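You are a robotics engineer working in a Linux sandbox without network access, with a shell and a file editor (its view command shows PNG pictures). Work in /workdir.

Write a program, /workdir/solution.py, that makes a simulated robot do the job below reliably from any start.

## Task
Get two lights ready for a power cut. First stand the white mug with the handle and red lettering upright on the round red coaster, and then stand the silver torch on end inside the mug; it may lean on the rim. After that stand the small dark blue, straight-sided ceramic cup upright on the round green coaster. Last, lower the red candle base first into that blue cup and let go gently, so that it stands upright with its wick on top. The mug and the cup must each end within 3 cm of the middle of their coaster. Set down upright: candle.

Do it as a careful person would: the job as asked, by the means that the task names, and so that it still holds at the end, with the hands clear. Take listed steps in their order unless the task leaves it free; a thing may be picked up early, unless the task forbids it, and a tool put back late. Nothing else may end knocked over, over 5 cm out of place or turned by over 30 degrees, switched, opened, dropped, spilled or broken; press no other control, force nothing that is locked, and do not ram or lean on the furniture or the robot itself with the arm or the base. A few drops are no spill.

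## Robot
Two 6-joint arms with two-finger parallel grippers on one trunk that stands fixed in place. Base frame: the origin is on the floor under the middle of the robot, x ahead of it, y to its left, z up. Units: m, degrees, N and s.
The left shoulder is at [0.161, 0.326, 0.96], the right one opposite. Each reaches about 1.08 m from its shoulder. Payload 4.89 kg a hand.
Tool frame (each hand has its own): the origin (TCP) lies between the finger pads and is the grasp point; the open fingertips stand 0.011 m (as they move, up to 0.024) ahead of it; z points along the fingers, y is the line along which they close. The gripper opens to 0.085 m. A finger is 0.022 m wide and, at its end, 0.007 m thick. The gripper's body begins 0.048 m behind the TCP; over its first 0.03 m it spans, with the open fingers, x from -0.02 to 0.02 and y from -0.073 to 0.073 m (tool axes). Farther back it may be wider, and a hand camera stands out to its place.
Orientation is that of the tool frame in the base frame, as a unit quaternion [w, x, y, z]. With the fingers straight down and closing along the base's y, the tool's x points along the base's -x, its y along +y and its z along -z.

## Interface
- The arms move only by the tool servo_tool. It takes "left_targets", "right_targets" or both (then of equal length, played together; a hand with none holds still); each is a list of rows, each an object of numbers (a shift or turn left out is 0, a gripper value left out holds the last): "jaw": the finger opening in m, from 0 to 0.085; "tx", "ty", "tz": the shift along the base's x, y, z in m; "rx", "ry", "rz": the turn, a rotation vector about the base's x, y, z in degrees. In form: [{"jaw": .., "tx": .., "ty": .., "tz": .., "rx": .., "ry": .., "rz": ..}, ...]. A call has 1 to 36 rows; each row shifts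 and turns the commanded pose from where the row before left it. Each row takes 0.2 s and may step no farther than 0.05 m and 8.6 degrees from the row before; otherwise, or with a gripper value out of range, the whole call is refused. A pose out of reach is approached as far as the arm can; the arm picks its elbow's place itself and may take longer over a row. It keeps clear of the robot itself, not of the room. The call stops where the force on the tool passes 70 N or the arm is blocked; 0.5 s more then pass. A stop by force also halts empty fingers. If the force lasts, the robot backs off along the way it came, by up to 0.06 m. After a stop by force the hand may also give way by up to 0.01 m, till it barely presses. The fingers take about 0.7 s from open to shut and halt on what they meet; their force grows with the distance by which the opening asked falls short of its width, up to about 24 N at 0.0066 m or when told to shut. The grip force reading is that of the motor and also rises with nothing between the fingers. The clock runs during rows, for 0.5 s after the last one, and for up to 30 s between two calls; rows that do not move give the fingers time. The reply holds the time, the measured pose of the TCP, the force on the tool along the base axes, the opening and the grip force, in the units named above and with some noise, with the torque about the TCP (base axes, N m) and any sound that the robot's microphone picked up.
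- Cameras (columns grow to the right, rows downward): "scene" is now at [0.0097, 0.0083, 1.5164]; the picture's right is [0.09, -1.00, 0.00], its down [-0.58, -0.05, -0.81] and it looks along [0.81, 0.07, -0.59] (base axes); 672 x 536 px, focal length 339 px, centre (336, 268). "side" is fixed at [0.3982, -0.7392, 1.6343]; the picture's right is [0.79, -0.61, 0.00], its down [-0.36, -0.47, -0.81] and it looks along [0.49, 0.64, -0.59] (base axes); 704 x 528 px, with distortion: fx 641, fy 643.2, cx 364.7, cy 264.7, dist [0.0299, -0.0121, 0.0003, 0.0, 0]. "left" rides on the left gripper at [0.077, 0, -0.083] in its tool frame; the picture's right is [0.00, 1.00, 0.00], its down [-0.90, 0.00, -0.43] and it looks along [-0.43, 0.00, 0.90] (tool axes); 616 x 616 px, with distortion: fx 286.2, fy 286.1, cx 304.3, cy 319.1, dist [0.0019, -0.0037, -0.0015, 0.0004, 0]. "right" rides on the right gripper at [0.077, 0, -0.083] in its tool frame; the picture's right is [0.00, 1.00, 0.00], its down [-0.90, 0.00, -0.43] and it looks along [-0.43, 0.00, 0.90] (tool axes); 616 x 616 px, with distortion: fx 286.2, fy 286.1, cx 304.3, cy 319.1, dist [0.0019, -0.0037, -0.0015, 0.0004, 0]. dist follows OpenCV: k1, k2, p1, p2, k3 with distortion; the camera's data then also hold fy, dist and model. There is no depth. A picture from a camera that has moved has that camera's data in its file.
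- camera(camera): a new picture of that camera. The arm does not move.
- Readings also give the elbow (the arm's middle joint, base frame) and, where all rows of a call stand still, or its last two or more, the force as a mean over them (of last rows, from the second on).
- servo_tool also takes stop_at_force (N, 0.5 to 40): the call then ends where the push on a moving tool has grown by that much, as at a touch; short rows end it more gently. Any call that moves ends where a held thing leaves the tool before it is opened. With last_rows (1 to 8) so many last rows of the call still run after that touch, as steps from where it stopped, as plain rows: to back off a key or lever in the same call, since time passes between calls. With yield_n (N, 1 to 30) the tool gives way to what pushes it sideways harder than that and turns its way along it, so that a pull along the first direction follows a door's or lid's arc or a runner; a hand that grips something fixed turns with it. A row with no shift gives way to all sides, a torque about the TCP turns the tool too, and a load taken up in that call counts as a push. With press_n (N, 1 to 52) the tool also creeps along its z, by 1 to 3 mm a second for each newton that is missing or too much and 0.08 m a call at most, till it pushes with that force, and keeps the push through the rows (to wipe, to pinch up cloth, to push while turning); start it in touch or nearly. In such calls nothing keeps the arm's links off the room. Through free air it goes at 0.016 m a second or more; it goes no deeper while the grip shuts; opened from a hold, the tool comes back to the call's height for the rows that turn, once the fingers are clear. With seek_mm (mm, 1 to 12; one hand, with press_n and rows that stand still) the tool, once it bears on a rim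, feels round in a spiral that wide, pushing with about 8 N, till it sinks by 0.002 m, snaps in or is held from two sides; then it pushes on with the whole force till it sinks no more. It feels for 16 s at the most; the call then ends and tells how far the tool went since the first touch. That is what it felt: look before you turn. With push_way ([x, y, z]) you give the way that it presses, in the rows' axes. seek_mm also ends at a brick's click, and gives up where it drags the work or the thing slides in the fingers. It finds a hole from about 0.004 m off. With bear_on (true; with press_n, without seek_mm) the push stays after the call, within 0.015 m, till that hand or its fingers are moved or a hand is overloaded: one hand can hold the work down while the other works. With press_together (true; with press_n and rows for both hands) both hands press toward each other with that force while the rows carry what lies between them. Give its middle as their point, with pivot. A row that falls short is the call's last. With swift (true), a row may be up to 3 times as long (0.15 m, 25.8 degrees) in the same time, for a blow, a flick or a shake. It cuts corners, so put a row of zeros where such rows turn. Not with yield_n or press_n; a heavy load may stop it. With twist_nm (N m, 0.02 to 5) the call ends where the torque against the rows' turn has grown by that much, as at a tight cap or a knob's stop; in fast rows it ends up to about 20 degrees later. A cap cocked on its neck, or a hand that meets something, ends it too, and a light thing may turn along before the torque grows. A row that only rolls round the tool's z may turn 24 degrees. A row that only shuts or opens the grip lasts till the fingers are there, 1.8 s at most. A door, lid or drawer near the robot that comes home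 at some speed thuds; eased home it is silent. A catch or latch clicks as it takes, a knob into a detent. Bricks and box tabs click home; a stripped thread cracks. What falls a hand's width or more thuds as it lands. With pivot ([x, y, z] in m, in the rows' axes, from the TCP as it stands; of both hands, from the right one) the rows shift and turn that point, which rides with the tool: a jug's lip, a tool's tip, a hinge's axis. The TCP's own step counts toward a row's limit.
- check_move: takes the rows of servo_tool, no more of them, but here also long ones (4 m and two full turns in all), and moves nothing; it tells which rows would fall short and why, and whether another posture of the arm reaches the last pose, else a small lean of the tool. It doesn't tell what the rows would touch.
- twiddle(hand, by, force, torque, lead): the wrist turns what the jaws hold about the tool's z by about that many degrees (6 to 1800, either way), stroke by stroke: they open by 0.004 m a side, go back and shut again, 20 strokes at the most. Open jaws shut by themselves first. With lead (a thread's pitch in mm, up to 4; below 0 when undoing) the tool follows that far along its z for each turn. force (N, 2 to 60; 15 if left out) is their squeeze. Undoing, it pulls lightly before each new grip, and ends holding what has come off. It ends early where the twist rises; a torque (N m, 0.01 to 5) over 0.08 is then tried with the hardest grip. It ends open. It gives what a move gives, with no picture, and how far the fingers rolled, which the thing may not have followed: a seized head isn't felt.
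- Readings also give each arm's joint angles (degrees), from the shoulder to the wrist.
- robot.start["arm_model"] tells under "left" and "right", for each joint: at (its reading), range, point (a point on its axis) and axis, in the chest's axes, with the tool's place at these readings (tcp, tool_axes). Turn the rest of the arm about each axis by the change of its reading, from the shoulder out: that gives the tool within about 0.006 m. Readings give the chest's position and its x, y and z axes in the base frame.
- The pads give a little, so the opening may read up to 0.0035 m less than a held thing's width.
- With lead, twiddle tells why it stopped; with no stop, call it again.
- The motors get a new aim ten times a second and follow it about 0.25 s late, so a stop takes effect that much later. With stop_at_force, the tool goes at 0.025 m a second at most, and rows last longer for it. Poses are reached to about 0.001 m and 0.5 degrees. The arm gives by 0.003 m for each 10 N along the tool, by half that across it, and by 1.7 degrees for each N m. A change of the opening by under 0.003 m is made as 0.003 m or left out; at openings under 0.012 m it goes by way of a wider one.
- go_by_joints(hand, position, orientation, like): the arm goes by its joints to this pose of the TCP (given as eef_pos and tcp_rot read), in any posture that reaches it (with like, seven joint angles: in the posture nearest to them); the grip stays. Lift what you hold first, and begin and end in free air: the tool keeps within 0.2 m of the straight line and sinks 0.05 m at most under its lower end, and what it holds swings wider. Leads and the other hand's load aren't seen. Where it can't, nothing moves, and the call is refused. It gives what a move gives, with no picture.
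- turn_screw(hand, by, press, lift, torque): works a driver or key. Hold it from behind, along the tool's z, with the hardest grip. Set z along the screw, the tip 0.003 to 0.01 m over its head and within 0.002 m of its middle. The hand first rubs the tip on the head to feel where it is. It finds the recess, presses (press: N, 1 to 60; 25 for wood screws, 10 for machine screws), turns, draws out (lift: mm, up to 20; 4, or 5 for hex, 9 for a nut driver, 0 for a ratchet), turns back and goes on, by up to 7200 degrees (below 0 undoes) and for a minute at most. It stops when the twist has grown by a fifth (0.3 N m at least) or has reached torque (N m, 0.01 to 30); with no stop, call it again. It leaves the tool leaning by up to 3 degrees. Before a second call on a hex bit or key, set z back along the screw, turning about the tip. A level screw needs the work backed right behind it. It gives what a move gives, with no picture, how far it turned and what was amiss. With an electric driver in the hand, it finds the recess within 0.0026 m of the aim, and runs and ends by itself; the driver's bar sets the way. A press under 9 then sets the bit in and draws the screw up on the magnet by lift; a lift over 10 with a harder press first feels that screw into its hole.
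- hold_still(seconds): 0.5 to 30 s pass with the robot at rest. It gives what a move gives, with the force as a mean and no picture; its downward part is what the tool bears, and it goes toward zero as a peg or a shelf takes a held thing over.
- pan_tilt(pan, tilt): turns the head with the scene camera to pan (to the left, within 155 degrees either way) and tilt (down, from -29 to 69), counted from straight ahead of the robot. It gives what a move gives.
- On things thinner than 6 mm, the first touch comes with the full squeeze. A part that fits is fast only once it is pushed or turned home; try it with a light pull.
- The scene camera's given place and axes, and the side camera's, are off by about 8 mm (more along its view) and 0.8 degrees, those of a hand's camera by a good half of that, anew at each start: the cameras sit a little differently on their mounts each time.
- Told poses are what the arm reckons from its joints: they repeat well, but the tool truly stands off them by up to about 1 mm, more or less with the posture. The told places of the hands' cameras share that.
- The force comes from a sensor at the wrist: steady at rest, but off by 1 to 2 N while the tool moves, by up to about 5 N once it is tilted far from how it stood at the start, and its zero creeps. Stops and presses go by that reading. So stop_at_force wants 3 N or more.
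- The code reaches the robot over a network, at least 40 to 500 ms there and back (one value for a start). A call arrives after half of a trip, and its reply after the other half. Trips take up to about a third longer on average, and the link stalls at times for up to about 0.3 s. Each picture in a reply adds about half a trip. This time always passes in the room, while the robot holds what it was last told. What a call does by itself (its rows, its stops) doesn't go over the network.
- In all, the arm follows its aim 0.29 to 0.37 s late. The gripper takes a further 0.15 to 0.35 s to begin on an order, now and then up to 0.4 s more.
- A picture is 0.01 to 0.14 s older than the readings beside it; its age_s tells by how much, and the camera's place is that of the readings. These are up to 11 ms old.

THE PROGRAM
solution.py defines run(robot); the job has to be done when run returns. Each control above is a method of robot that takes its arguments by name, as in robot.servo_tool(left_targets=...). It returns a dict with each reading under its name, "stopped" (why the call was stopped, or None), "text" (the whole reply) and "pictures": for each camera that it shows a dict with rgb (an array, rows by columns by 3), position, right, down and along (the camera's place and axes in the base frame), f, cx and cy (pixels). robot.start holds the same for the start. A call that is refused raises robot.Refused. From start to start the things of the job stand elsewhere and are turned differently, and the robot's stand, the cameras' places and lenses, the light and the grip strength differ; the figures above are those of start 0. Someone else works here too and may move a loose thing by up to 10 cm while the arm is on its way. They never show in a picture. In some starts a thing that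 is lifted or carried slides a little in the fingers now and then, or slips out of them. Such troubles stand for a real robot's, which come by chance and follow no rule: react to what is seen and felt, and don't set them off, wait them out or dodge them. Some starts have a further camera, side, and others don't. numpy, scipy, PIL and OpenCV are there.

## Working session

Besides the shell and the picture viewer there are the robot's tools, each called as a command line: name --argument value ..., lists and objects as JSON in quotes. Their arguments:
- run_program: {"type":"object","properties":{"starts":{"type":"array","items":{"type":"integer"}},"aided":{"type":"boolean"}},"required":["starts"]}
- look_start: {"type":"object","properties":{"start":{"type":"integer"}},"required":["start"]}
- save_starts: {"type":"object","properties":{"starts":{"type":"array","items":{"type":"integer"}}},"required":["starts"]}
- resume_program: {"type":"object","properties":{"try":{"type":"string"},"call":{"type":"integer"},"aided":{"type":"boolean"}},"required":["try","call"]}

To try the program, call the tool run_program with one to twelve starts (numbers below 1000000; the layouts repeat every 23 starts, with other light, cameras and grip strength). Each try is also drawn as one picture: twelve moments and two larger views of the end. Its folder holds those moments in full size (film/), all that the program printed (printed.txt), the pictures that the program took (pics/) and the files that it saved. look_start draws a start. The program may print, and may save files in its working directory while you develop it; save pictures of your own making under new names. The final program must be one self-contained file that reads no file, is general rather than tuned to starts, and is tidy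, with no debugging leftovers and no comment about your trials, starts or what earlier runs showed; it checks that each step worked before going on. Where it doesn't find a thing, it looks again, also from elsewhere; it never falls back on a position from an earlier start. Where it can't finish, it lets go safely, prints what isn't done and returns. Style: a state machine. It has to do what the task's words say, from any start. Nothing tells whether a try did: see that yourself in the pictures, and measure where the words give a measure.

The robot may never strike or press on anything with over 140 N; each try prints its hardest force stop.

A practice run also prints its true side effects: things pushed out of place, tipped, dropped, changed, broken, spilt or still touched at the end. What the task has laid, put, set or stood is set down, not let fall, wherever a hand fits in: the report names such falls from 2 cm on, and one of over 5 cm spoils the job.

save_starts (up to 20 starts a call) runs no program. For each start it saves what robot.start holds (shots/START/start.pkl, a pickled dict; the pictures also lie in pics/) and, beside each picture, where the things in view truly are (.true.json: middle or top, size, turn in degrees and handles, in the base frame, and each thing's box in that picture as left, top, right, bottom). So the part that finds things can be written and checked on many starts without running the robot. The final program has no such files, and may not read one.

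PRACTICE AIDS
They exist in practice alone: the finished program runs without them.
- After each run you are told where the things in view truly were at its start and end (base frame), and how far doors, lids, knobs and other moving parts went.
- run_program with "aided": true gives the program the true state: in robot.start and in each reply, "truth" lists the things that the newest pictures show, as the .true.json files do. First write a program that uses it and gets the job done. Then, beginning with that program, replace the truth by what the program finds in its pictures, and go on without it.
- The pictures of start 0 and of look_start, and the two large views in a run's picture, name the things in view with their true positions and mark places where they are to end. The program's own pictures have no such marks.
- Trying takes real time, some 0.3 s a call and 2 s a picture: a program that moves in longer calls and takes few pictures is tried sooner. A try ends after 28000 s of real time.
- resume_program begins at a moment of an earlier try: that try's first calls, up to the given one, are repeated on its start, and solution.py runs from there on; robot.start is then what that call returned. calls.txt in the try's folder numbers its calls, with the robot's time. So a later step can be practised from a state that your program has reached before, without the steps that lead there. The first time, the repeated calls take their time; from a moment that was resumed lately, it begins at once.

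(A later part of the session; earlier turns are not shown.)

```bash
cd /workdir && sed -n 112,172p parts/p2_world.py; cat parts/p3_rig.py parts/p4a_view.py parts/p4b_kitchen.py
```

```text
    "spout": ((0.25, 0.33), (-0.21, -0.13), (0.158, 0.21)),
    "steam wand": ((0.228, 0.3), (-0.345, -0.322), (0.1, 0.2)),
    "steam pipe": ((0.24, 0.33), (-0.335, -0.28), (0.18, 0.22)),
    "glasses": ((0.41, 0.62), (-0.415, -0.33), (0, 0.15)),
    "front glass": ((0.44, 0.62), (-0.49, -0.41), (0, 0.085)),
    "beakers": ((0.515, 0.62), (-0.62, -0.46), (0, 0.16)),
    "stacked cups": ((0.515, 0.62), (-0.74, -0.645), (0, 0.205)),
    "sachets": ((0.05, 0.29), (-0.5, -0.34), (0, 0)),
    "sink": ((0.105, 0.55), (-1.8, -0.882), (0, 0)),
    "tap": ((0.25, 0.62), (-1.3, -1.07), (0, 0.55)),
    "dishes": ((0.1, 0.62), (-1.8, -1.15), (0, 0.14)),
    "island": ((-2.3, -1.35), (-2.6, -0.3), (-0.9, 0.35)),
}


class Kitchen:
    """The furniture, as boxes in the frame of the worktop's corner at the fridge: x in, y left, z up."""

    def __init__(self, frame):
        self.frame = frame
        self.inward = frame[:3, 0]
        self.boxes = {name: self.box(span) for name, span in FURNITURE.items()}

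    def box(self, span):
        return Box(shifted(self.frame, self.frame[:3, :3] @ np.mean(span, 1)), np.ptp(span, axis=1) / 2)

    def local(self, points):
        return (points - origin(self.frame)) @ self.frame[:3, :3]

    def solids(self, without=()):
        return [box for name, box in self.boxes.items() if name not in without]

    def on_tray(self, points):
        spot, span = self.local(points)[..., :2], np.array(TRAY[:2])
        return ((spot > span[:, 0]) & (spot < span[:, 1])).all(-1)

    def top_at(self, points):
        return WORKTOP + TRAY[2][1] * self.on_tray(points)

    def spots(self, spacing, room=0.012):
        """Points on the worktop and the drip tray with this much room round them."""
        x, y = grid(*(np.arange(low, high, spacing) for low, high in FREE_TOP))
        points = apply(self.frame, np.c_[x, y, np.zeros(len(x))])
        points[:, 2] = self.top_at(points)
        balls = np.c_[points + 0.03 * UP, np.full(len(x), room)][:, None]
        return points[gaps_to(self.solids(("worktop", "drip tray")), balls).min(-1) > 0]


# ---------------------------------------------------------------- routes

MARGIN = 0.02


def crowding(gap):
    """A cost that grows as a clearance shrinks, and is infinite where there is none."""
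    return np.where(gap > 0.002, 0.5 * np.maximum(0, 1 - gap / 0.03) ** 2 + 2 * np.maximum(0, 1 - gap / 0.009) ** 2, np.inf)


class Space:
    """Where one arm can go among the given solids, with its fingers at an opening and maybe a load."""



# ---------------------------------------------------------------- driving the arms

FREE, CARRYING, CLOSE, CREEP = 0.03, 0.018, 0.005, 0.0015  # paces, in metres a row


class Rig:
    """The robot's latest readings, and straight moves made of servo rows."""

    def __init__(self, robot):
        self.robot, self.readings = robot, robot.start
        self.arms = [Arm(name, robot.start) for name in ("left", "right")]

    def pose(self, arm):
        pose = np.eye(4)
        pose[:3, :3] = Rotation.from_quat(np.roll(self.readings[f"{arm.name}_tcp_rot"], -1)).as_matrix()
        return shifted(pose, self.readings[f"{arm.name}_eef_pos"])

    def jaw(self, arm):
        return self.readings[f"{arm.name}_finger_gap"]

    def joints(self, arm):
        return np.delete(self.readings[f"{arm.name}_joint angles"], 2) * DEG

    def other(self, arm):
        return self.arms[1 - self.arms.index(arm)]

    def solids(self, arm):
        """The arm as an obstacle to the other one."""
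        pose = self.pose(arm)
        rods = arm.links(self.joints(arm)) + [(origin(backed(pose, -0.025)), origin(backed(pose, 0.14)), 0.1)]
        return [Rod(start - unit(end - start) * 0.04, end + unit(end - start) * 0.04, radius + 0.01)
                for start, end, radius in rods]

    def servo(self, arm, rows, **options):
        """Play the rows; False if the call was stopped."""
        self.readings = self.robot.servo_tool(**{f"{arm.name}_targets": rows}, **options)
        return self.readings["stopped"] is None

    def set_jaw(self, arm, opening):
        if abs(opening - self.jaw(arm)) > 0.002:
            self.servo(arm, [{"jaw": float(np.clip(opening, 0, OPEN))}])

    def move(self, arm, goal, pace, guard=None):
        """Go straight to a pose, easing in and out; with a guard (N), stop at a touch. False if stopped."""
        start = self.pose(arm)
        whole = np.r_[origin(goal) - origin(start), turn_between(start, goal) / DEG]
        count = int(max(norm(whole[:3]) / pace, norm(whole[3:]) / min(8, 270 * pace))) + 3
        weights = np.minimum(np.minimum(np.arange(count), np.arange(count)[::-1]) + 1, 3)
        rows = [dict(zip(("tx", "ty", "tz", "rx", "ry", "rz"), (whole * weight / weights.sum()).tolist()))
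                for weight in weights]
        options = {"stop_at_force": guard} if guard else {}
        return all(self.servo(arm, rows[i:i + 36], **options) for i in range(0, count, 36))


# ---------------------------------------------------------------- pictures

UNSEEN = 0.3  # what a hidden piece of an outline scores; a clear edge scores about 1, and no edge 0


def pieces(lines, count):
    """Lines (n, 2, 3), each cut into so many pieces."""
    lines = np.asarray(lines, float)
    points = lines[:, :1] + np.linspace(0, 1, count + 1)[:, None] * (lines[:, 1:] - lines[:, :1])
    return np.stack([points[:, :-1], points[:, 1:]], 2).reshape(-1, 2, 3)


def place_lines(poses, lines):
    return apply(poses, lines.reshape(lines.shape[:-3] + (-1, 3))).reshape(len(poses), -1, 2, 3)


class View:
    """A picture freed of lens distortion and colour cast, its camera's pose, and how near the known things in it are."""

    def __init__(self, picture, correction=np.eye(4), robot=()):
        self.focal = np.array([picture["f"], picture.get("fy", picture["f"])])
        self.centre = np.array([picture["cx"], picture["cy"]])
        self.size = np.array(picture["rgb"].shape[1::-1])
        self.pose = make_pose(*(np.array(picture[key], float) for key in ("position", "right", "along"))) @ correction
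        self.depth = self._depth_of(robot)
        lens = np.vstack([np.c_[np.diag(self.focal), self.centre], UP])
        maps = cv2.initUndistortRectifyMap(lens, np.array(picture.get("dist", np.zeros(5)), float), None, lens,
                                           self.size.tolist(), cv2.CV_32FC1)
        rgb = cv2.remap(np.float32(picture["rgb"]) / 255, *maps, cv2.INTER_LINEAR, borderMode=cv2.BORDER_REPLICATE)
        rgb, gripper = cv2.GaussianBlur(rgb, (0, 0), 0.8), self.depth < 0.1
        if gripper.any():
            grey = np.median(rgb[gripper], 0) + 0.01
            rgb *= grey[1] / grey
        self.tone = np.log(rgb + 0.04)
        red, blue = self.tone[..., 0] - self.tone[..., 1], self.tone[..., 2] - self.tone[..., 1]
        pale = self.tone[..., 1] - np.abs(red) - np.abs(blue)
        self.tints = {"red": (red - np.abs(blue) - 0.2) / 0.3, "green": (-np.maximum(red, blue) - 0.02) / 0.1,
                      "blue": (np.minimum(blue, 0.2 - red) - 0.14) / 0.18,
                      "white": (pale + 1.6) / 0.7, "silver": (pale + 1.9) / 0.9}
        self.tints["plain red"] = cv2.erode(self.tints["red"], np.ones((5, 5)))

    def _depth_of(self, blocks):
        depths = np.full(self.size[::-1], np.inf, np.float32)
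        pixels, depth = self.project(np.reshape(blocks, (-1, 8, 3)))
        for i in np.argsort(-depth.mean(1)):
            if depth[i].max() > 0.02:
                cv2.fillConvexPoly(depths, cv2.convexHull(np.int32(pixels[i].clip(-2e4, 2e4))), float(depth[i].mean()))
        return depths

    def behind(self, blocks):
        """This view with some convex blocks (n, 8 corners, 3) standing in the way."""
        view = copy.copy(self)
        view.depth = np.minimum(self.depth, self._depth_of(blocks))
        return view

    def project(self, points):
        """The pixels and depths of points."""
        local = (points - origin(self.pose)) @ self.pose[:3, :3]
        return local[..., :2] / np.maximum(local[..., 2:], 0.005) * self.focal + self.centre, local[..., 2]

    def at(self, image, pixels):
        column, row = (np.clip(pixels[..., i] + 0.5, 0, self.size[i] - 1).astype(int) for i in (0, 1))
        return image[row, column]

    def shows(self, pixels, depth):
        inside = ((pixels > 2) & (pixels < self.size - 3)).all(-1)
        return inside & (depth > 0.03) & (depth < self.at(self.depth, pixels))

    def flanks(self, lines, reach):
        """Pixels a reach (m) to the left and right of each line's middle, its apparent length, and if it shows."""
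        pixels, depth = self.project(lines)
        run, middle, depth = pixels[..., 1, :] - pixels[..., 0, :], pixels.mean(-2), depth.mean(-1).clip(0.02)
        aside = unit(run)[..., ::-1] * (1, -1) * np.maximum(reach * self.focal[0] / depth, 1.5)[..., None]
        return middle + aside, middle - aside, norm(run) * depth, self.shows(middle + aside, depth)

    def has(self, colour, pixels):
        """How surely these pixels have the colour, from 0 to 1."""
        return self.at(self.tints[colour], pixels).clip(0, 1)

    def edge(self, left, right):
        """How clearly an edge of any colours runs between these pixels, from 0 to 1."""
        middle, along = (left + right) / 2, (left - right)[..., ::-1] * (0.5, -0.5)
        change = [np.abs(self.at(self.tone, a) - self.at(self.tone, b)).max(-1)
                  for a, b in ((left, right), (middle + along, middle - along))]
        return np.maximum(change[0] - change[1], 0) / (change[0] + 0.2)


def refine(score, freedoms, reaches, count=160):
    """The pose change, mixed from freedoms (rows of shift and turn), that scores best in ever narrower trials."""
    random = np.random.default_rng(0)
    mean, spread = np.zeros(len(freedoms)), np.eye(len(freedoms))
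    for reach in reaches:
        trials = random.multivariate_normal(mean, spread, count)
        scores = score(twisted(trials @ freedoms), reach) - 0.004 * dot(trials, trials)
        best = trials[np.argsort(-scores)[:count // 8]]
        spread = 0.2 * spread + 0.8 * (best - mean).T @ (best - mean) / len(best)
        mean = best.mean(0)
    return twisted(mean @ freedoms)


# ---------------------------------------------------------------- seeing the robot itself

FINGER_EDGES = 0.001 * np.array([
    [(11.2, 43.64, -28), (11.2, 43.64, 7)], [(11.2, 48.96, 7), (11.2, 48.96, -28)],
    [(11.2, 44.5, 10.96), (11.2, 48, 10.96)], [(11.2, 44, -28.08), (11.2, 48.5, -28.08)],
    [(-11.17, 42.6, -26), (-11.17, 42.6, 6)], [(10.9, 15, -50), (10.9, 7.8, -50)],
    [(10.9, 7.8, -50), (10.9, 0, -52.07)], [(17.4, 32, -47), (17.4, 21.8, -59)]])
CUBE = np.stack(grid(*[(-1, 1)] * 3), -1)


def hand_blocks(jaw):
    """Blocks in the tool frame that hide about what the gripper hides from its own camera."""
    tip, half = fingertip(jaw), jaw / 2
    inner, outer = (half - 0.002, tip - 0.05), (half / 2 + 0.058, -0.057)
    parts = ([(half, tip), (half + 0.007, tip), (half + 0.007, tip - 0.039), (half, tip - 0.039)],
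             [(half + 0.008, tip - 0.022), (half + 0.02, tip - 0.04), outer, inner],
             [inner, outer, (0.07, -0.085), (0.008, -0.075)],
             [(0, -0.05), (0.016, -0.05), (0.035, -0.085), (0, -0.085)])
    return np.array([[(x, side * y, z) for x in (-0.0115, 0.0115) for y, z in part] for part in parts for side in (-1, 1)])


def robot_blocks(rig):
    blocks = []
    for arm in rig.arms:
        balls = arm.link_balls(rig.joints(arm))[:, None]
        blocks += [*(balls[..., :3] + 0.8 * balls[..., 3:] * CUBE), *apply(rig.pose(arm), hand_blocks(rig.jaw(arm)))]
    return blocks


def camera_correction(view, tool):
    """How well the open gripper's edges fit its own camera's picture, and how that camera then sits on its mount."""
    lines = apply(np.linalg.inv(view.pose) @ tool, pieces(np.concatenate([FINGER_EDGES, FINGER_EDGES * (1, -1, 1)]), 5))

    def score(changes, reach):
        left, right, _, seen = view.flanks(place_lines(view.pose @ changes, lines), reach)
        return np.where(seen, view.edge(left, right), UNSEEN).mean(-1)

    across, along = np.linspace(-0.012, 0.012, 25), np.linspace(-0.026, 0.026, 27)
    trials = twisted(np.stack(grid(across, across, along), -1) @ np.eye(3, 6))
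    freedoms = np.diag([0.0006, 0.0006, 0.0012, 0.002, 0.002, 0.002])
    fits = np.array([refine(lambda changes, reach: score(changes @ trial, reach), freedoms, [0] * 8) @ trial
                     for trial in trials[np.argsort(-score(trials, 0.0006))[:4]]])
    scores = score(fits, 0)
    return scores.max(), np.linalg.inv(fits[scores.argmax()])


# ---------------------------------------------------------------- seeing the furniture

# Edges in the kitchen's frame. Seen from the front, the paler side of a door or wall edge is on its left.
PALE_EDGES = pieces([
    [(0, -0.615, -0.04), (0, -0.01, -0.04)], [(0, -1.5, -0.04), (0, -0.79, -0.04)],
    [(0.023, -0.01, -0.12), (0.023, -0.01, -0.85)], [(0.023, -0.615, -0.85), (0.023, -0.615, -0.12)],
    [(0.023, -0.79, -0.12), (0.023, -0.79, -0.85)], [(0.625, -0.3, 0), (0.625, -1.0, 0)]], 12)
TOP_EDGES = pieces([
    [(-0.002, 0, 0), (-0.002, -0.45, 0)], [(-0.002, -0.45, 0), (-0.002, -0.9, 0)], [(0, 0, 0), (0.25, 0, 0)],
    [(0.105, -0.882, 0), (0.55, -0.882, 0)], [(0.105, -0.882, 0), (0.105, -1.2, 0)]], 12)


def kitchen_fit(views, frames, reach):
    """How well the furniture's edges show for each frame; the finer the reach, the less far edges count."""
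    total = 0
    for view, edges in itertools.product(views, [PALE_EDGES] + [TOP_EDGES] * int(reach < 0.02)):
        lines = place_lines(frames, edges)
        left, right, _, seen = view.flanks(lines, reach)
        paler = view.at(view.tone[..., 2], left) - view.at(view.tone[..., 2], right)
        clear = paler / (np.abs(paler) + 0.3) if edges is PALE_EDGES else view.edge(left, right)
        far = norm(lines[:, :, 0] - origin(view.pose)) / (150 * reach)
        total += (seen * (clear - 0.15) / (1 + far ** 2)).mean(-1)
    return total


def settle_kitchen(views, frame, spread):
    return frame @ refine(lambda changes, reach: kitchen_fit(views, frame @ changes, reach),
                          np.eye(6)[[0, 1, 5]] * spread, np.geomspace(spread, 0.002, 9))


def locate_kitchen(views):
    """How well the kitchen fits and its frame, from a search over all stands in front of the worktop."""
    away, along, height = grid(np.arange(0.35, 1.05, 0.025), np.arange(-0.2, 1.4, 0.03), WORKTOP)
    frames = spun(np.eye(4), np.arange(-75, 76, 3) * DEG)[:, None] @ make_pose(np.c_[away, along, height], X, UP)
    scores = np.concatenate([kitchen_fit(views, batch, 0.03) for batch in frames])
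    fits = np.array([settle_kitchen(views, frame, 0.025) for frame in np.concatenate(frames)[np.argsort(-scores)[:30:6]]])
    scores = kitchen_fit(views, fits, 0.012)
    return scores.max(), fits[scores.argmax()]
```

```bash
cd /workdir && cat parts/p4c_things.py
```

```text
# ---------------------------------------------------------------- seeing the things

FACE = Shape("coloured face of a coaster", "", (0.006, 0.0061), (0.04, 0.04))
FILLED = {MUG: (0.2, 0.8), TORCH: (-0.1, 0.5), CUP: (-1, 0.3), CANDLE: (0.2, 0.85), **dict.fromkeys(COASTERS, (-0.2, 0.5))}
STANDS = np.eye(6)[:2] * 0.005
LIES = np.eye(6)[[0, 1, 5]] * [[0.005], [0.005], [0.06]]
LEANS = np.eye(6)[[0, 1, 3, 4]] * [[0.003], [0.003], [0.04], [0.04]]
SNUG = np.diag([0.0012, 0.003, 0.0012, 0.006, 0.006, 0.006])
SLID = np.diag([0.004, 0.003, 0.004, 0.006, 0.004, 0.006])
SWUNG = np.diag([0.004, 0.002, 0.004, 0.02, 0.06, 0.02])
FAINT, FAIR, CLEAR, PLAIN = 0.42, 0.58, 0.68, 0.8
SIGHT = 0.62


def outline(shape, eyes, count):
    """The silhouette of a shape seen from each eye (both in its own frame), as lines that have it on their left."""
    heights = np.linspace(shape.heights[0], shape.height, count + 1)
    radii, share, above = shape.radius_at(heights), np.linspace(0, 1, count + 3)[1:-1], eyes[:, 2:] - heights
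    limb = np.arccos(np.clip((radii + np.gradient(radii, heights) * above) / norm(eyes[:, None, :2]), -1, 1))
    foot_from = 2 * np.pi * (above[:, :1] < 0) - limb[:, :1]
    top_to = 2 * np.pi * (above[:, -1:] > 0) - limb[:, -1:]
    angle = np.hstack([limb, limb[:, -1:] + share * (top_to - limb[:, -1:]),
                       -limb[:, ::-1], foot_from + share * (limb[:, :1] - foot_from)])
    height = np.r_[heights, 0 * share + heights[-1], heights[::-1], 0 * share + heights[0]]
    points = level(angle + heading(eyes)[:, None]) * shape.radius_at(height)[:, None] + UP * height[:, None]
    return np.stack([points, np.roll(points, -1, 1)], 2)


def hides_itself(shape, eyes, points):
    """Whether the sight line to each point passes through one of the shape's own cross sections."""
    hidden, sight = False, eyes[:, None] - points
    for height, radius in zip(shape.heights, shape.radii):
        share = (height - points[..., 2:]) / (sight[..., 2:] + 1e-9)
        hidden |= (share[..., 0] > 1e-4) & (norm((points + share * sight)[..., :2]) < radius - 0.002)
    return hidden


def staves(thing):
    """Blocks that make up a thing's body: the wall of a hollow one, or all of a solid one."""
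    shape = thing.shape
    height, angle = grid(np.arange(5), np.arange(16))
    higher, onward, inner = CUBE.T > 0
    height, angle = (height[:, None] + higher) * shape.height / 5, (angle[:, None] + onward) * np.pi / 8
    radius = shape.radius_at(height) - inner * (shape.wall or shape.radius_at(height))
    return list(apply(thing.pose, level(angle) * radius[..., None] + UP * height[..., None]))


def blocks_of(thing):
    if thing.shape in COASTERS:
        return []
    return staves(thing) + list(apply(thing.pose, HANDLE[:, None] + 0.007 * CUBE)) * (thing.shape is MUG)


def judge(view, shape, poses, reach, count=10, inside_too=True):
    """For each pose, how clearly the shape shows where it is in sight, and what share of its edges is."""
    eyes = ((origin(view.pose) - origin(poses))[:, None] @ poses[:, :3, :3])[:, 0]
    form = FACE if shape in COASTERS else shape
    lines = outline(form, eyes, count)
    inner, outer, length, seen = view.flanks(place_lines(poses, lines), reach)
    length = length * ~hides_itself(form, eyes, lines.mean(2)) + 1e-9
    clear = 1.5 * view.edge(inner, outer)
    if shape not in (MUG, TORCH):
        step = view.at(view.tints[shape.colour], inner) - view.at(view.tints[shape.colour], outer)
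        clear = np.maximum(1.15 * view.has(shape.colour, inner) * step / (np.abs(step) + 0.5),
                           0.6 * clear * (1 - view.has(shape.colour, outer)))
    if shape.wall or shape is CANDLE:
        ring = level(np.linspace(0, 2 * np.pi, 2 * count + 5)) * (shape.radius - shape.wall) + UP * shape.height
        inner, outer, more, shows = view.flanks(place_lines(poses, np.stack([ring[:-1], ring[1:]], 1)), min(reach, 0.002))
        from_above = np.clip(4 * (eyes[:, 2:] - shape.height) / norm(eyes)[:, None] - 0.5, 0, 1)
        clear, length, seen = np.c_[clear, 1.5 * view.edge(inner, outer)], np.c_[length, more * from_above], np.c_[seen, shows]
    weight = seen * length / length.sum(-1, keepdims=True)
    clear = (weight * clear).sum(-1) / (weight.sum(-1) + 1e-6)
    return clear * (filling(view, shape, poses, lines[:, :, 0]) if inside_too else 1), weight.sum(-1)


def filling(view, shape, poses, rim):
    """How well what lies inside an outline suits the shape, from 0 to 1. A coaster has a white middle."""
    core = UP * np.clip(rim[..., 2:], shape.height / 4, shape.height * 3 / 4)
    spread = np.resize((0.1, 0.7, 0.4), rim.shape[1])[:, None] * (0.15 if shape in COASTERS else 0.5 if shape is TORCH else 1)
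    pixels, depth = view.project(apply(poses, core + spread * (rim - core)))
    has, seen = view.has(shape.colour.replace("red", "plain red"), pixels), view.shows(pixels, depth)
    share = (((1 - has if shape in COASTERS else has) * seen).sum(-1) + 0.5) / (seen.sum(-1) + 1)
    return np.interp(share, FILLED[shape], (0, 1))


def evidence(clear, in_sight):
    return (clear - UNSEEN) * in_sight


@dataclass
class Sighting:
    thing: Thing
    clear: float
    in_sight: float
    distance: float

    @property
    def evidence(self):
        return evidence(self.clear, self.in_sight)

    @property
    def doubt(self):
        """About how far the place may be off."""
        return (0.001 + 0.025 * self.distance ** 2) / max(self.in_sight, 0.1) ** 2


def fit(view, thing, freedoms, frame=None):
    """Move a thing onto the picture, within freedoms given in a frame (else in base axes, about where it rests)."""
    frame = make_pose(thing.middle if thing.lies else thing.low_end, X, UP) if frame is None else frame
    local = np.linalg.inv(frame) @ thing.pose

    def score(changes, reach):
        return evidence(*judge(view, thing.shape, frame @ changes @ local, reach, inside_too=False))

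    pose = frame @ refine(score, freedoms, np.geomspace(0.006, 0.0012, 8), 40 * len(freedoms)) @ local
    return Sighting(Thing(thing.shape, pose), *np.ravel(judge(view, thing.shape, pose[None], 0.002)),
                    norm(thing.middle - origin(view.pose)))


def seek(view, shape, poses, freedoms, frame=None):
    """Sightings from the few most promising of many poses."""
    core = np.linspace(0.2, 0.8, 4)[:, None] * (UP * shape.height + (shape in COASTERS) * 0.045 * X)
    pixels, depth = view.project(apply(poses, core))
    seen = view.shows(pixels, depth)
    poses = poses[((view.has(shape.colour, pixels) - 0.3) * seen).sum(-1) * (depth.min(-1) > shape.radius + 0.02) > 0]
    scores = [evidence(*judge(view, shape, poses[i:i + 4000], 0.007, 4)) for i in range(0, len(poses), 4000)]
    poses, found = poses[np.argsort(-np.concatenate([[], *scores]))[:300]], []
    while len(poses) and len(found) < 3:
        best = poses[evidence(*judge(view, shape, poses, 0.006)).argmax()]
        found.append(fit(view, Thing(shape, best), freedoms, frame))
        poses = poses[norm(origin(poses) - origin(best)) + 0.05 * norm(poses[:, :3, 2] - best[:3, 2]) > 0.025]
    return found


def standing(shape, places, axis=UP):
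    """Poses of a shape with its lower end at these places."""
    return make_pose(places - axis * shape.height * (axis[..., 2:] < 0), unit(np.cross(Y, axis)), axis)


def lying(shape, places, headings):
    """Poses of a shape on its side with its middle over these places."""
    low, high = shape.radius_at(shape.height * np.array([0.1, 0.76]))
    axis = unit(level(headings) + UP * (high - low) / (0.66 * shape.height))
    middle = places + UP * (low + 0.6 * (high - low))
    return make_pose(middle - axis * shape.height / 2, level(headings + np.pi / 2), axis)


def turn_to_handle(view, mug, before):
    """The mug, turned about its axis so that its handle lies where the picture, or else its earlier pose, has it."""
    turns = np.arange(-180, 180, 4) * DEG
    poses = spun(mug.pose, turns + (0 if before is None else heading(before.pose[:3, 0] @ mug.pose[:3, :3])))
    bar = place_lines(poses, pieces(np.stack([HANDLE[:-1], HANDLE[1:]], 1), 3))
    aside = 0.0065 * unit(np.cross(bar[:, :, 1:] - bar[:, :, :1], bar - origin(view.pose)))
    view = view.behind(staves(mug))
    left, right, _, seen = view.flanks(np.concatenate([bar + aside, bar - aside], 1), 0.0025)
    white = np.tile(view.has(MUG.colour, view.project(bar.mean(2))[0]), 2)
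    scores = np.where(seen, 1.5 * view.edge(left, right) * white, UNSEEN).mean(-1)
    if before is not None:
        scores -= 0.2 * np.minimum(np.abs(turns), 1)
    return Thing(MUG, poses[scores.argmax()])


def turn_to_wick(view, candle):
    """The candle, turned end for end if the thin dark line of a wick shows more plainly at its other end."""
    ends = [candle.pose, candle.pose @ make_pose(UP * CANDLE.height, X, -UP)]
    offsets = np.stack(grid(*[np.linspace(-0.003, 0.003, 13)] * 2, (-0.002, 0, 0.002)), -1)
    wicks = pieces([(UP * (CANDLE.height + 0.002), UP * (CANDLE.height + 0.009))], 5) + offsets[:, None, None]
    scores = []
    for pose in ends:
        left, right, _, seen = view.behind(staves(candle)).flanks(apply(pose, wicks), 0.0022)
        sides, middle = np.minimum(*(view.at(view.tone[..., 0], side) for side in (left, right))), (left + right) / 2
        scores.append((seen * (sides - view.at(view.tone[..., 0], middle))).mean(-1).max())
    return Thing(CANDLE, ends[int(scores[1] > scores[0] + 0.15)])


class Eyes:
    """What the robot knows of the kitchen and the things, kept up to date from its pictures.

    A thing is unsure while it waits for a picture to confirm it, and lost once a wide look has missed it as well.
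    """

    def __init__(self, rig):
        self.rig, self.kitchen = rig, None
        self.things, self.lost, self.released, self.unsure = {}, {}, {}, set()
        self.doubts, self.mounts, self.room_views = {}, {}, []

    def view(self, picture, arm=None):
        """A picture made ready; one of an open hand also serves to learn how its camera sits."""
        if arm and (arm not in self.mounts or self.rig.jaw(arm) > OPEN - 0.001 and len(self.room_views) < 8):
            mount = camera_correction(View(picture), self.rig.pose(arm))
            self.mounts[arm] = max(mount, self.mounts.get(arm, mount), key=lambda mount: mount[0])
        return View(picture, self.mounts[arm][1] if arm else np.eye(4), robot_blocks(self.rig))

    def picture(self, camera):
        return self.rig.robot.camera(camera=camera)["pictures"][camera]

    def find_kitchen(self):
        """Look for the furniture with all cameras; the head turns on until it is found."""
        self.room_views = [self.view(self.picture(arm.name), arm) for arm in self.rig.arms]
        for pan in (None, 0, 40, -40, 75, -75):
            if pan is not None:
                self.rig.robot.pan_tilt(pan=pan, tilt=40)
            self.room_views.append(self.view(self.picture("scene")))
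            score, frame = locate_kitchen(self.room_views)
            if score > 0.5:
                self.kitchen = Kitchen(frame)
                return True
        return False

    def look(self, arm, watched=None, held=None, wide=False):
        """Take a picture with a hand. A watched thing is sought if it is not in its place; a wide look watches all."""
        view = self.view(self.picture(arm.name), arm)
        if wide and len(self.room_views) < 8:
            self.room_views.append(view)
            self.kitchen = Kitchen(settle_kitchen(self.room_views, self.kitchen.frame, 0.012))
        for shape in sorted(SHAPES, key=lambda shape: shape is not held):
            others = [block for other in self.things.values() if other.shape is not shape for block in blocks_of(other)]
            open_view = view.behind(others)
            if shape is held:
                self.follow_held(open_view, self.things[shape], self.rig.pose(arm))
            elif shape in self.things:
                self.follow(open_view, self.things[shape], wide or shape is watched, wide)
            if wide and shape not in self.things:
                self.find(open_view, shape, origin(view.pose), SIGHT)

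    def lose(self, shape):
        self.lost[shape] = self.things.pop(shape)
        self.unsure.discard(shape)

    def release(self, thing, dropped):
        """A thing that leaves the hand has to be seen again; one that was dropped could be anywhere."""
        self.things[thing.shape] = self.released[thing.shape] = self.at_rest(thing)[0]
        self.doubts[thing.shape] = 0.006
        self.unsure.add(thing.shape)
        if dropped:
            self.lose(thing.shape)

    def note(self, view, thing, turn=True):
        if turn and thing.shape is MUG:
            thing = turn_to_handle(view, thing, self.things.get(MUG))
        if thing.shape is CANDLE and thing.lies:
            thing = turn_to_wick(view, thing)
        self.things[thing.shape] = thing

    def follow_held(self, view, thing, tool):
        """A held thing is taken to sit as it did, unless the picture plainly shows it slid or swung between the pads.

        It swings readily only if it is pinched by its wall or has met something.
        """
        loose = thing.shape.wall or thing.shape in self.unsure
        best = fit(view, thing, SNUG * np.repeat((1, 3 if loose else 1), 3), tool)
        if best.in_sight < 0.5:
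            return
        slides, held = np.arange(-0.04, 0.041, 0.008), np.linalg.inv(tool) @ best.thing.pose
        for freedoms, swings, margin in ((SLID, 0, 0.1), (SWUNG, np.arange(-48, 49, 6) * DEG, 0.08 if loose else 0.25)):
            slips = twisted(np.stack(grid(slides, slides, swings), -1) @ np.eye(6)[[0, 2, 4]])
            others = seek(view, thing.shape, tool @ slips @ held, freedoms, tool) + [fit(view, best.thing, freedoms, tool)]
            other = max(others, key=lambda sighting: sighting.evidence)
            if other.clear > FAIR and other.evidence > best.evidence + margin:
                best = other
        if best.clear > FAINT:
            self.note(view, best.thing, turn=False)

    def follow(self, view, thing, watched, wide):
        """Correct the pose of a thing that should be in sight, or grow unsure of it if it is not there."""
        (thing, freedoms), shape = self.at_rest(thing), thing.shape
        in_sight = judge(view, shape, thing.pose[None], 0.004)[1][0]
        covered = shape in COASTERS and any(norm(other.low_end - thing.foot) < 0.022 and other.shape is not shape
                                            for other in {**self.lost, **self.things}.values())
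        if norm(thing.middle - origin(view.pose)) > SIGHT or in_sight < 0.25 or covered:
            return
        best, was_unsure = fit(view, thing, freedoms), shape in self.unsure
        if freedoms is LEANS and was_unsure:
            best = max([best] + seek(view, shape, self.in_mug(np.sign(thing.axis[2])), LEANS), key=lambda s: s.evidence)
        least = max(best.clear + 0.1, PLAIN if freedoms is LEANS else CLEAR)
        radius = SIGHT if wide and was_unsure else 0.14
        if watched and best.clear < PLAIN and self.find(view, shape, thing.middle, radius, least):
            return
        if best.clear > (FAINT if freedoms is LEANS else FAIR):
            old, new = self.doubts[shape] + 0.001, best.doubt
            moved = best.clear > CLEAR and norm(best.thing.middle - thing.middle) > 3 * np.hypot(old, new)
            share = 1 if moved else old ** 2 / (old ** 2 + new ** 2)
            self.note(view, Thing(shape, between(thing.pose, best.thing.pose, share)), watched and share > 0.3)
            self.doubts[shape] = new if moved else min(self.doubts[shape], new)
            self.unsure -= {shape} if best.in_sight > 0.35 else set()
        elif best.clear < FAINT + 0.1 * (wide and was_unsure) and in_sight > 0.55:
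            self.unsure.add(shape)
            if wide and was_unsure:
                self.lose(shape)

    def find(self, view, shape, around, radius, least=CLEAR):
        """Look for a shape all round a place. Only a thing that has been in the hand may have fallen anyhow."""
        spots, last = self.kitchen.spots(0.011), self.released.get(shape)
        spots = spots[norm(spots - around) < radius]
        anyhow = last and shape not in self.things
        lies = shape is TORCH or shape in self.things and self.things[shape].lies
        sightings = []
        if anyhow or not lies:
            for axis in (UP, -UP)[:1 + (shape is TORCH)]:
                sightings += seek(view, shape, standing(shape, self.borne(shape, spots), axis), STANDS)
        if anyhow or lies:
            index, headings = grid(np.arange(len(spots)), HEADINGS)
            sightings += seek(view, shape, lying(shape, spots[index], headings), LIES)
        for sighting in sightings:
            sighting.clear *= 1 if sighting.thing.lies == lies else 0.88
        if anyhow and shape is TORCH and MUG in self.things and norm(self.things[MUG].foot - last.low_end) < 0.15:
            sightings += seek(view, shape, self.in_mug((1, -1)), LEANS)
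        sightings = [sighting for sighting in sightings if sighting.clear > least and sighting.in_sight > 0.45]
        if sightings:
            best = max(sightings, key=lambda sighting: sighting.evidence)
            self.note(view, best.thing)
            self.doubts[shape] = best.doubt
            (self.unsure.discard if best.clear > PLAIN and best.in_sight > 0.6 else self.unsure.add)(shape)
        return bool(sightings)

    def borne(self, shape, places):
        """The places, set to the height of what would bear the shape there."""
        heights = self.kitchen.top_at(places)
        for other in self.things.values():
            room = other.shape.radius - other.shape.wall if other.shape.wall else 1 * (other.shape in COASTERS)
            if shape not in COASTERS and shape.radius < room and not other.lies:
                over = norm((places - other.foot)[..., :2]) < other.shape.radius
                heights = np.where(over, np.maximum(heights, seat(other)[2]), heights)
        return places * (1, 1, 0) + UP * heights[..., None]

    def at_rest(self, thing):
        """A thing put exactly as it can rest, and the freedoms that it has there."""
        shape = thing.shape
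        if thing.lies:
            pose, freedoms = lying(shape, self.borne(shape, thing.middle), heading(thing.axis)), LIES
        elif shape is TORCH and MUG in self.things and norm(thing.low_end - self.things[MUG].foot) < MUG.radius:
            off = (thing.low_end - self.things[MUG].foot) * (1, 1, 0)
            place = seat(self.things[MUG]) + unit(off) * min(norm(off), 0.02)
            pose, freedoms = standing(shape, place, thing.axis), LEANS
        else:
            pose, freedoms = standing(shape, self.borne(shape, thing.low_end), UP * np.sign(thing.axis[2])), STANDS
        return Thing(shape, spun(pose, heading(thing.pose[:3, 0] @ pose[:3, :3]))), freedoms

    def in_mug(self, ends):
        """Poses in which the torch can stand or lean in the mug, head up (1) or down (-1)."""
        low, high = np.arange(-0.016, 0.017, 0.016), np.arange(-0.02, 0.021, 0.005)
        low_x, low_y, high_x, high_y, end = grid(low, low, high, high, ends)
        axes = unit(np.c_[high_x - low_x, high_y - low_y, 0 * end + MUG.height - MUG.floor]) * end[:, None]
        return standing(TORCH, seat(self.things[MUG]) + np.c_[low_x, low_y, 0 * end], axes)
```

```bash
cd /workdir && cat parts/p5_job.py dev_log.py
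```

```text
# ---------------------------------------------------------------- the job

VIEW_TARGETS = np.array([(0.27, -0.62, 0), (0.22, -0.17, 0.05), (0.1, -0.7, 0), (0.42, -0.7, 0), (0.15, -0.35, 0)])
TRIES = 8


class Trouble(Exception):
    """The job cannot go on."""


def stands_in(thing, support):
    """Whether a thing stands on its coaster, or in the mug or the cup, as its step asks."""
    off = thing.low_end - seat(support)
    if thing.shape is TORCH:
        return norm(off[:2]) < 0.03 and abs(off[2]) < 0.02 and abs(thing.axis[2]) > np.cos(35 * DEG)
    return norm(off[:2]) < 0.021 and abs(off[2]) < 0.009 and thing.lean < 12 * DEG


def alike(a, b, shift, turn):
    return norm(origin(a) - origin(b)) < shift and norm(turn_between(a, b)) < turn


class Job:
    """The state machine. Each state is a method that returns the next one, or None at the end:

    survey > choose > approach > close_in > grasp > lift > carry > lower > let_go > retreat > choose ...

    choose goes by way of search while a thing is missing or unseen since its release, and ends with inspect.
    A mug that stands too deep under the spout is first drawn forward: grasp > drag > let_go.
    A thing that has moved leads to retreat, a miss or a loss to let_go, and Trouble to give_up.
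    """

    def __init__(self, robot):
        self.rig = Rig(robot)
        self.eyes = Eyes(self.rig)
        self.things = self.eyes.things
        self.active = self.step = self.plan = self.load = None  # load: a held thing's pose in the tool frame
        self.place = None  # the support that a held thing is brought to
        self.stand_off = self.searches = self.aims = self.misses = 0
        self.views, self.failed_picks = [], []
        self.tries = dict.fromkeys(SHAPES, 0)
        self.inspected = False

    def run(self):
        state = self.survey
        while state:
            try:
                state = state()
            except (Trouble, self.rig.robot.Refused) as reason:
                print(f"Cannot go on: {reason}.")
                state = None if state == self.give_up else self.give_up
        for shape, support in self.open_steps():
            print(f"Not done: standing the {shape.name} {'on' if support in COASTERS else 'in'} the {support.name}.")

    # ---- what is known

    def open_steps(self):
        return [(shape, support) for shape, support in STEPS
                if not ({shape, support} <= set(self.things) and stands_in(self.things[shape], self.things[support]))]

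    def holding(self):
        low, high = self.plan.grip.widths
        return self.load is not None and low < self.rig.jaw(self.plan.arm) < high

    def carried(self):
        return Thing(self.plan.thing.shape, self.rig.pose(self.plan.arm) @ self.load)

    def check_load(self):
        """Whether the hand still holds the thing; if so, see how it sits in the fingers."""
        if self.holding():
            shape = self.plan.thing.shape
            self.things[shape] = self.carried()
            self.eyes.look(self.plan.arm, watched=self.plan.support.shape, held=shape)
            self.load = np.linalg.inv(self.rig.pose(self.plan.arm)) @ self.things[shape].pose
        return self.holding()

    def in_place(self):
        support = self.things.get(self.place.shape)
        return self.place.shape is SPOT or support and stands_in(self.carried(), support)

    def planner(self):
        return Planner(self.eyes.kitchen, self.things, self.plan.thing.shape)

    def space(self, arm):
        """Where an arm can go now. While a thing is missing, it could be anywhere on the worktop."""
        held = None if self.load is None else self.plan.thing.shape
        solids = self.eyes.kitchen.solids() + self.rig.solids(self.rig.other(arm))
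        solids += [solid for shape, thing in self.things.items() if shape is not held for solid in thing.solids()]
        if not held and any(shape not in self.things for shape, _ in STEPS):
            solids.append(self.eyes.kitchen.box((*FREE_TOP, (0, 0.14))))
        return Space(arm, solids, self.rig.jaw(arm), held and place_balls(self.load, held.balls()))

    # ---- moves through free air

    def travel(self, arm, goal):
        """Take an empty hand round the obstacles to a pose; False if there is no way or the arm was stopped."""
        way = self.space(arm).route(self.rig.pose(arm), goal)
        return way is not None and all(self.rig.move(arm, pose, FREE) for pose in way)

    def take_turn(self, arm):
        """Give this arm the room: park the other one as far from the work as it can be."""
        if arm is not self.active:
            self.active, idle = arm, self.rig.other(arm)
            toward, reach, height = grid(-idle.side * np.arange(30, 121, 15) * DEG, (0.38, 0.48), (0.25, 0.35))
            poses = tool_pose(idle.base + level(toward) * reach[:, None] + UP * height[:, None], toward, 0.0)
            work = apply(self.eyes.kitchen.frame, VIEW_TARGETS).mean(0)
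            cost = self.space(idle).cost(poses) - np.minimum(norm(origin(poses) - work), 0.9)
            any(self.travel(idle, poses[i]) for i in np.argsort(cost)[:4] if np.isfinite(cost[i]))

    def look_at(self, target):
        """Take a wide look at a place with either hand, from a side that has not been tried lately."""
        kitchen = self.eyes.kitchen
        toward, tilt, reach = grid(heading(kitchen.inward) + np.arange(-60, 61, 15) * DEG,
                                   np.array([10, 22, 34]) * DEG, (0.32, 0.38, 0.44))
        poses = tool_pose(np.zeros(3), toward, tilt)
        sight = poses[:, :3, :3] @ SIGHT_LINE * reach[:, None]
        poses = shifted(poses, target - sight - poses[:, :3, :3] @ CAMERA)
        beam = np.stack([np.c_[target - share * sight, np.full(len(sight), 0.02)] for share in (0.3, 0.5, 0.7)], 1)
        cost = (0.3 * (1 - level(toward) @ kitchen.inward) + 2 * np.abs(reach - 0.4) + np.abs(tilt - 22 * DEG)
                + np.maximum(0, 1 - gaps_to(kitchen.solids(), beam).min(-1) / 0.04))
        for earlier in self.views[-6:]:
            cost += np.maximum(0, 1 - norm(origin(poses) - earlier) / 0.15)
        solids = kitchen.solids() + [kitchen.box((*FREE_TOP, (0, 0.17)))]
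        options = [(total + 0.3 * (arm is not self.active) + 0.2 * norm(origin(pose) - arm.base), arm, pose)
                   for arm in self.rig.arms for total, pose in zip(cost + Space(arm, solids, OPEN).cost(poses), poses)
                   if np.isfinite(total)]
        for _, arm, pose in sorted(options, key=lambda option: option[0])[:6]:
            self.take_turn(arm)
            if self.travel(arm, pose):
                self.rig.set_jaw(arm, OPEN)
                self.views.append(origin(pose))
                return self.eyes.look(arm, wide=True)

    # ---- states

    def survey(self):
        """Find the furniture, then look over the worktop and under the spout."""
        if not self.eyes.find_kitchen():
            raise Trouble("the worktop is not in sight")
        for target in VIEW_TARGETS[:2]:
            self.look_at(apply(self.eyes.kitchen.frame, target[None])[0])
        return self.choose

    def choose(self):
        """Take up the first step that does not hold."""
        missing = [shape for shape in SHAPES if shape not in self.things]
        if missing and self.searches < 2 * len(VIEW_TARGETS) or self.eyes.unsure and self.searches < 4:
            return self.search
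        self.eyes.unsure.clear()
        if not self.open_steps():
            return None if self.inspected else self.inspect
        shape, support = self.step = self.open_steps()[0]
        self.tries[shape] += 1
        self.inspected = False
        if shape in missing or support in missing:
            raise Trouble(f"the {(shape if shape in missing else support).name} is not to be found")
        if self.tries[shape] > TRIES:
            raise Trouble(f"the {shape.name} would not go to its place")
        return self.approach

    def search(self):
        """Look where a thing was let go or last seen, and in turn at one part of the worktop after another."""
        lost = [thing for shape, thing in self.eyes.lost.items() if shape not in self.things]
        unsure = [thing for shape, thing in self.things.items() if shape in self.eyes.unsure]
        hints = unsure * (self.searches < 4) + lost * (self.searches % 2 == 0 and self.searches < 8)
        self.searches += 1
        targets = apply(self.eyes.kitchen.frame, VIEW_TARGETS)
        self.look_at(hints[0].middle if hints else targets[len(self.views) % len(targets)])
        return self.choose

    def approach(self):
        """Plan the step, shunning grasps that have failed, and bring the hand before the thing."""
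        shape, support = self.step
        self.searches = 0
        plans = Planner(self.eyes.kitchen, self.things, shape).plans(self.rig.arms, self.things[support])
        plans.sort(key=lambda plan: plan.cost + 0.6 * sum(alike(plan.pick, pick, 0.015, 12 * DEG) for pick in self.failed_picks))
        for plan in plans[:6]:
            self.take_turn(plan.arm)
            self.rig.set_jaw(plan.arm, plan.grip.approach_jaw)
            if self.travel(plan.arm, backed(plan.pick, STANDOFF)):
                self.plan, self.stand_off = plan, STANDOFF
                return self.close_in
        self.look_at(self.things[shape].middle)
        return self.choose

    def close_in(self):
        """Look, correct the aim and go a stage nearer. The last look is with the fingers round the thing."""
        plan, shape = self.plan, self.plan.thing.shape
        self.eyes.unsure.add(shape)
        self.eyes.look(plan.arm, watched=shape)
        thing = self.things[shape]
        pick = plan.pick_for(thing)
        if not alike(pick, plan.pick, 0.02 if self.stand_off else 0.007, 15 * DEG) or self.open_steps()[:1] != [self.step]:
            return self.retreat
        if shape in self.eyes.unsure:
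            self.failed_picks.append(pick)
            return self.retreat
        if not self.stand_off:
            return self.grasp
        way = line_between(backed(pick, self.stand_off), pick)
        if self.planner().pick_space(plan.arm, plan.grip, plan.drag).gaps_along(way).min() > 0:
            self.plan, self.stand_off = replace(plan, thing=thing, pick=pick), self.stand_off - STANDOFF / 2
            if all(self.rig.move(plan.arm, pose, CLOSE, guard=5) for pose in (way[0], backed(pick, self.stand_off))):
                return self.close_in
        self.failed_picks.append(pick)
        return self.retreat

    def grasp(self):
        plan = self.plan
        self.rig.set_jaw(plan.arm, 0)
        self.load = np.linalg.inv(self.rig.pose(plan.arm)) @ self.things[plan.thing.shape].pose
        if not self.holding():
            self.failed_picks.append(plan.pick)
            return self.let_go
        return self.drag if plan.drag else self.lift

    def drag(self):
        """Draw the mug over the tray, barely off it."""
        arm, start = self.plan.arm, self.rig.pose(self.plan.arm)
        shift = (self.plan.support.foot - self.carried().foot) * (1, 1, 0)
        if all(self.rig.move(arm, shifted(start, by + 0.002 * UP), CLOSE, guard=10) for by in (0, shift)):
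            self.rig.move(arm, shifted(start, shift), CREEP, guard=5)
        return self.let_go

    def lift(self):
        arm = self.plan.arm
        all(self.rig.move(arm, pose, CLOSE, guard=12) for pose in self.planner().way_out(self.rig.pose(arm)))
        self.aims = self.misses = 0
        return self.carry

    def carry(self):
        """See how the thing sits in the fingers and where its place is, and bring it over that place or a free one."""
        plan, shape, goal = self.plan, self.plan.thing.shape, self.plan.support.shape
        self.aims += 1
        if not self.check_load():
            return self.let_go
        planner, pose = self.planner(), self.rig.pose(plan.arm)
        own = plan.support if goal is SPOT else None if goal in self.eyes.unsure else self.things.get(goal)
        places = [own] * bool(own and self.misses < 3 and self.aims <= 12) + planner.free_spots() * (self.aims <= 20)
        for self.place in places:
            leans = np.array([0, -10, 10]) * DEG if self.place.shape is MUG else (0,)
            costs, puts = planner.puts(plan.arm, plan.grip, self.load, self.place, leans)
            costs += norm(turn_between(plan.put, puts))
            for put in puts[[i for i in np.argsort(costs)[:3] if np.isfinite(costs[i])]]:
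                self.plan, hover = replace(plan, put=put), shifted(put, hover_height(self.place) * UP)
                if alike(hover @ self.load, pose @ self.load, 0.004, 7 * DEG):
                    return self.lower
                level_already = (hover @ self.load)[:3, 2] @ self.carried().axis > np.cos(20 * DEG)
                way = self.space(plan.arm).route(pose, hover, keep_level=level_already)
                if way is not None:
                    all(self.rig.move(plan.arm, corner, CARRYING) for corner in way)
                    return self.carry
        raise Trouble(f"there is no place for the {shape.name}")

    def lower(self):
        """Go down until the thing touches. If it does not stand in its place then, lift it and aim afresh."""
        arm, put = self.plan.arm, self.plan.put
        touched = not (self.rig.move(arm, shifted(put, 0.008 * UP), CLOSE, guard=5)
                       and self.rig.move(arm, shifted(put, -0.012 * UP), CREEP, guard=4))
        if touched and self.in_place():
            return self.let_go
        self.eyes.unsure.add(self.plan.thing.shape)
        if not self.check_load() or touched and self.in_place():
            return self.let_go
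        self.misses += 1
        self.eyes.doubts[self.place.shape] = 0.02
        self.rig.move(arm, shifted(put, (hover_height(self.place) + 0.02) * UP), CLOSE, guard=12)
        return self.carry

    def let_go(self):
        """Open a little at first, so that the thing settles between the fingers."""
        arm = self.plan.arm
        self.eyes.release(self.carried(), dropped=not self.holding())
        if self.holding():
            self.rig.set_jaw(arm, self.rig.jaw(arm) + 0.008)
        self.rig.set_jaw(arm, self.plan.grip.approach_jaw)
        self.load = None
        return self.retreat

    def retreat(self):
        """Draw the hand back along the fingers, and look at what it has left."""
        arm = self.plan.arm
        pose, space = self.rig.pose(arm), Space(arm, self.eyes.kitchen.solids(("worktop",)), self.rig.jaw(arm))
        for distance in (STANDOFF - self.stand_off) * np.array([1, 0.7, 0.4]):
            if distance and space.gaps_along(line_between(pose, backed(pose, distance)))[-1].min() > 0:
                self.rig.move(arm, backed(pose, distance), CLOSE, guard=8)
                self.eyes.look(arm, watched=self.plan.thing.shape)
                break
        return self.choose

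    def inspect(self):
        """Look over the finished work once more, with the hand well clear of it."""
        self.inspected, self.searches = True, 0
        self.look_at(np.mean([self.things[shape].middle for shape, _ in STEPS], 0))
        return self.choose

    def give_up(self):
        """Put down whatever is held, where it is, and draw the hand back."""
        if self.load is not None:
            self.rig.move(self.plan.arm, shifted(self.rig.pose(self.plan.arm), -0.25 * UP), CLOSE / 2, guard=4)
            self.let_go()
            self.retreat()


def run(robot):
    Job(robot).run()

# ---- dev only: logging
import time as _time, pickle as _pk, traceback as _tb
_LOG=[]; _TXT=[]; _JOB=[None]; _STATE=['']
def _say(*a): _TXT.append(' '.join(str(x) for x in a))
def _r(v,n=3): return np.round(np.array(v,float),n).tolist()
_KEEP=('lettered mug','torch','ramekin','pillar candle','coaster','white mug')
class _Robot:
    def __init__(s,r): s.r=r; s.start=r.start; s.Refused=r.Refused; s.n=0; s.count={}
    def camera(s,camera):
        s.n+=1; out=s.r.camera(camera=camera); j=_JOB[0]; s.count[camera]=s.count.get(camera,0)+1
        _LOG.append(dict(call=s.n,cam=camera,index=s.count[camera],state=_STATE[0],readings={k:v for k,v in j.rig.readings.items() if k not in('pictures','truth','text')},
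            truth=[t for t in out.get('truth',[]) if t['name'] in _KEEP],before={sh.name:t.pose for sh,t in j.things.items()},
            held=None if j.load is None else j.plan.thing.shape.name,kitchen=None if j.eyes.kitchen is None else j.eyes.kitchen.frame,
            camera={k:v for k,v in out['pictures'][camera].items() if k!='rgb'}))
        return out
    def __getattr__(s,name):
        def call(**kw):
            s.n+=1; out=getattr(s.r,name)(**kw); h='left' if 'left_targets' in kw else 'right'
            if name=='servo_tool':
                rows=kw[h+'_targets']
                _say('   #%d t%.0f'%(s.n,out['time_s']),h[0],len(rows),'jaw' if 'jaw' in rows[0] else 'g%s'%kw.get('stop_at_force',''),_r(out[h+'_eef_pos'],4),'F',out[h+'_wrist_force'],'gap',out[h+'_finger_gap'],(out['stopped'] or '')[:80],out.get('sound','') or '')
            else: _say('   #%d'%s.n,name,kw)
            return out
        return call
def _wrap(name):
    f=getattr(Job,name)
    def g(self):
        _STATE[0]=name; _say(name.upper()); out=f(self)
        if name=='approach' and self.plan: p=self.plan; _say('   plan',p.thing.shape.name,p.arm.name,'->',p.support.shape.name,'cost %.2f tilt %.0f/%.0f head %.0f/%.0f'%(p.cost,np.arccos(-p.pick[2,2])/DEG,np.arccos(-p.put[2,2])/DEG,heading(p.pick[:3,2])/DEG,heading(p.put[:3,2])/DEG))
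        return out
    setattr(Job,name,g)
for _n in 'survey choose search approach close_in grasp lift drag carry lower let_go retreat inspect give_up'.split():
    if hasattr(Job,_n): _wrap(_n)
_look=Eyes.look; _fit=fit; _NOTES={}; _follow=Eyes.follow; _fh=Eyes.follow_held; _find=Eyes.find; _FITS=[]
def fit(view,thing,*a):
    s=_fit(view,thing,*a); _FITS.append(s); return s
def _look2(self,arm,watched=None,held=None,wide=False):
    old=dict(self.things); before=dict(doubts={sh.name:d for sh,d in self.doubts.items()},unsure=[s.name for s in self.unsure],lost={s.name:t.pose for s,t in self.lost.items()},released={s.name:t.pose for s,t in self.released.items()})
    t0=_time.process_time(); del _FITS[:]; _look(self,arm,watched,held,wide); e=_LOG[-1]; notes=[]
    for sh in SHAPES:
        F=[f for f in _FITS if f.thing.shape is sh]
        if F and sh in self.things:
            f=min(F,key=lambda f:norm(f.thing.middle-self.things[sh].middle)+0.05*norm(f.thing.axis-self.things[sh].axis)-0.002*f.clear); notes.append((sh.name,round(float(f.clear),2),round(float(f.in_sight),2)))
    e.update(before,wide=wide,watched=watched and watched.name,mount=self.mounts[arm][1],kitchen2=self.kitchen.frame,notes=notes,cpu=_time.process_time()-t0,unsure2=[s.name for s in self.unsure]); e['after']={sh.name:t.pose for sh,t in self.things.items()}; o=[]
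    for sh in SHAPES:
        a,b=old.get(sh),self.things.get(sh)
        if a is not None and b is None: o.append(sh.name+' LOST')
        elif a is None and b is not None: o.append('%s FOUND'%sh.name+(' lean %.0f'%(b.lean/DEG) if b.lean>0.1 else ''))
        elif a is not None and (norm(a.middle-b.middle)>0.003 or a.axis@b.axis<np.cos(3*DEG)): o.append('%s%s moved %s turned %.0f'%(sh.name,'(held)'*(sh is held),_r((b.middle-a.middle)*1000,0),np.arccos(min(1,a.axis@b.axis))/DEG))
        if sh in self.unsure: o.append(sh.name+' UNSURE')
    _say('   #%d look %s%d'%(e['call'],arm.name,e['index']),'; '.join(o),'|',' '.join('%s %.2f/%.2f'%(n.split()[0][:3]+n.split()[-1][:1],c,v) for n,c,v in notes))
Eyes.look=_look2
def run(robot):
    _JOB[0]=job=Job(_Robot(robot))
    try: job.run()
    except Exception: _say(_tb.format_exc()); print(_tb.format_exc()[-600:])
    open('log.txt','w').write('\n'.join(_TXT)+'\n')
    _pk.dump(dict(log=_LOG,start={k:v for k,v in robot.start.items()}),open('log.pkl','wb'))
```

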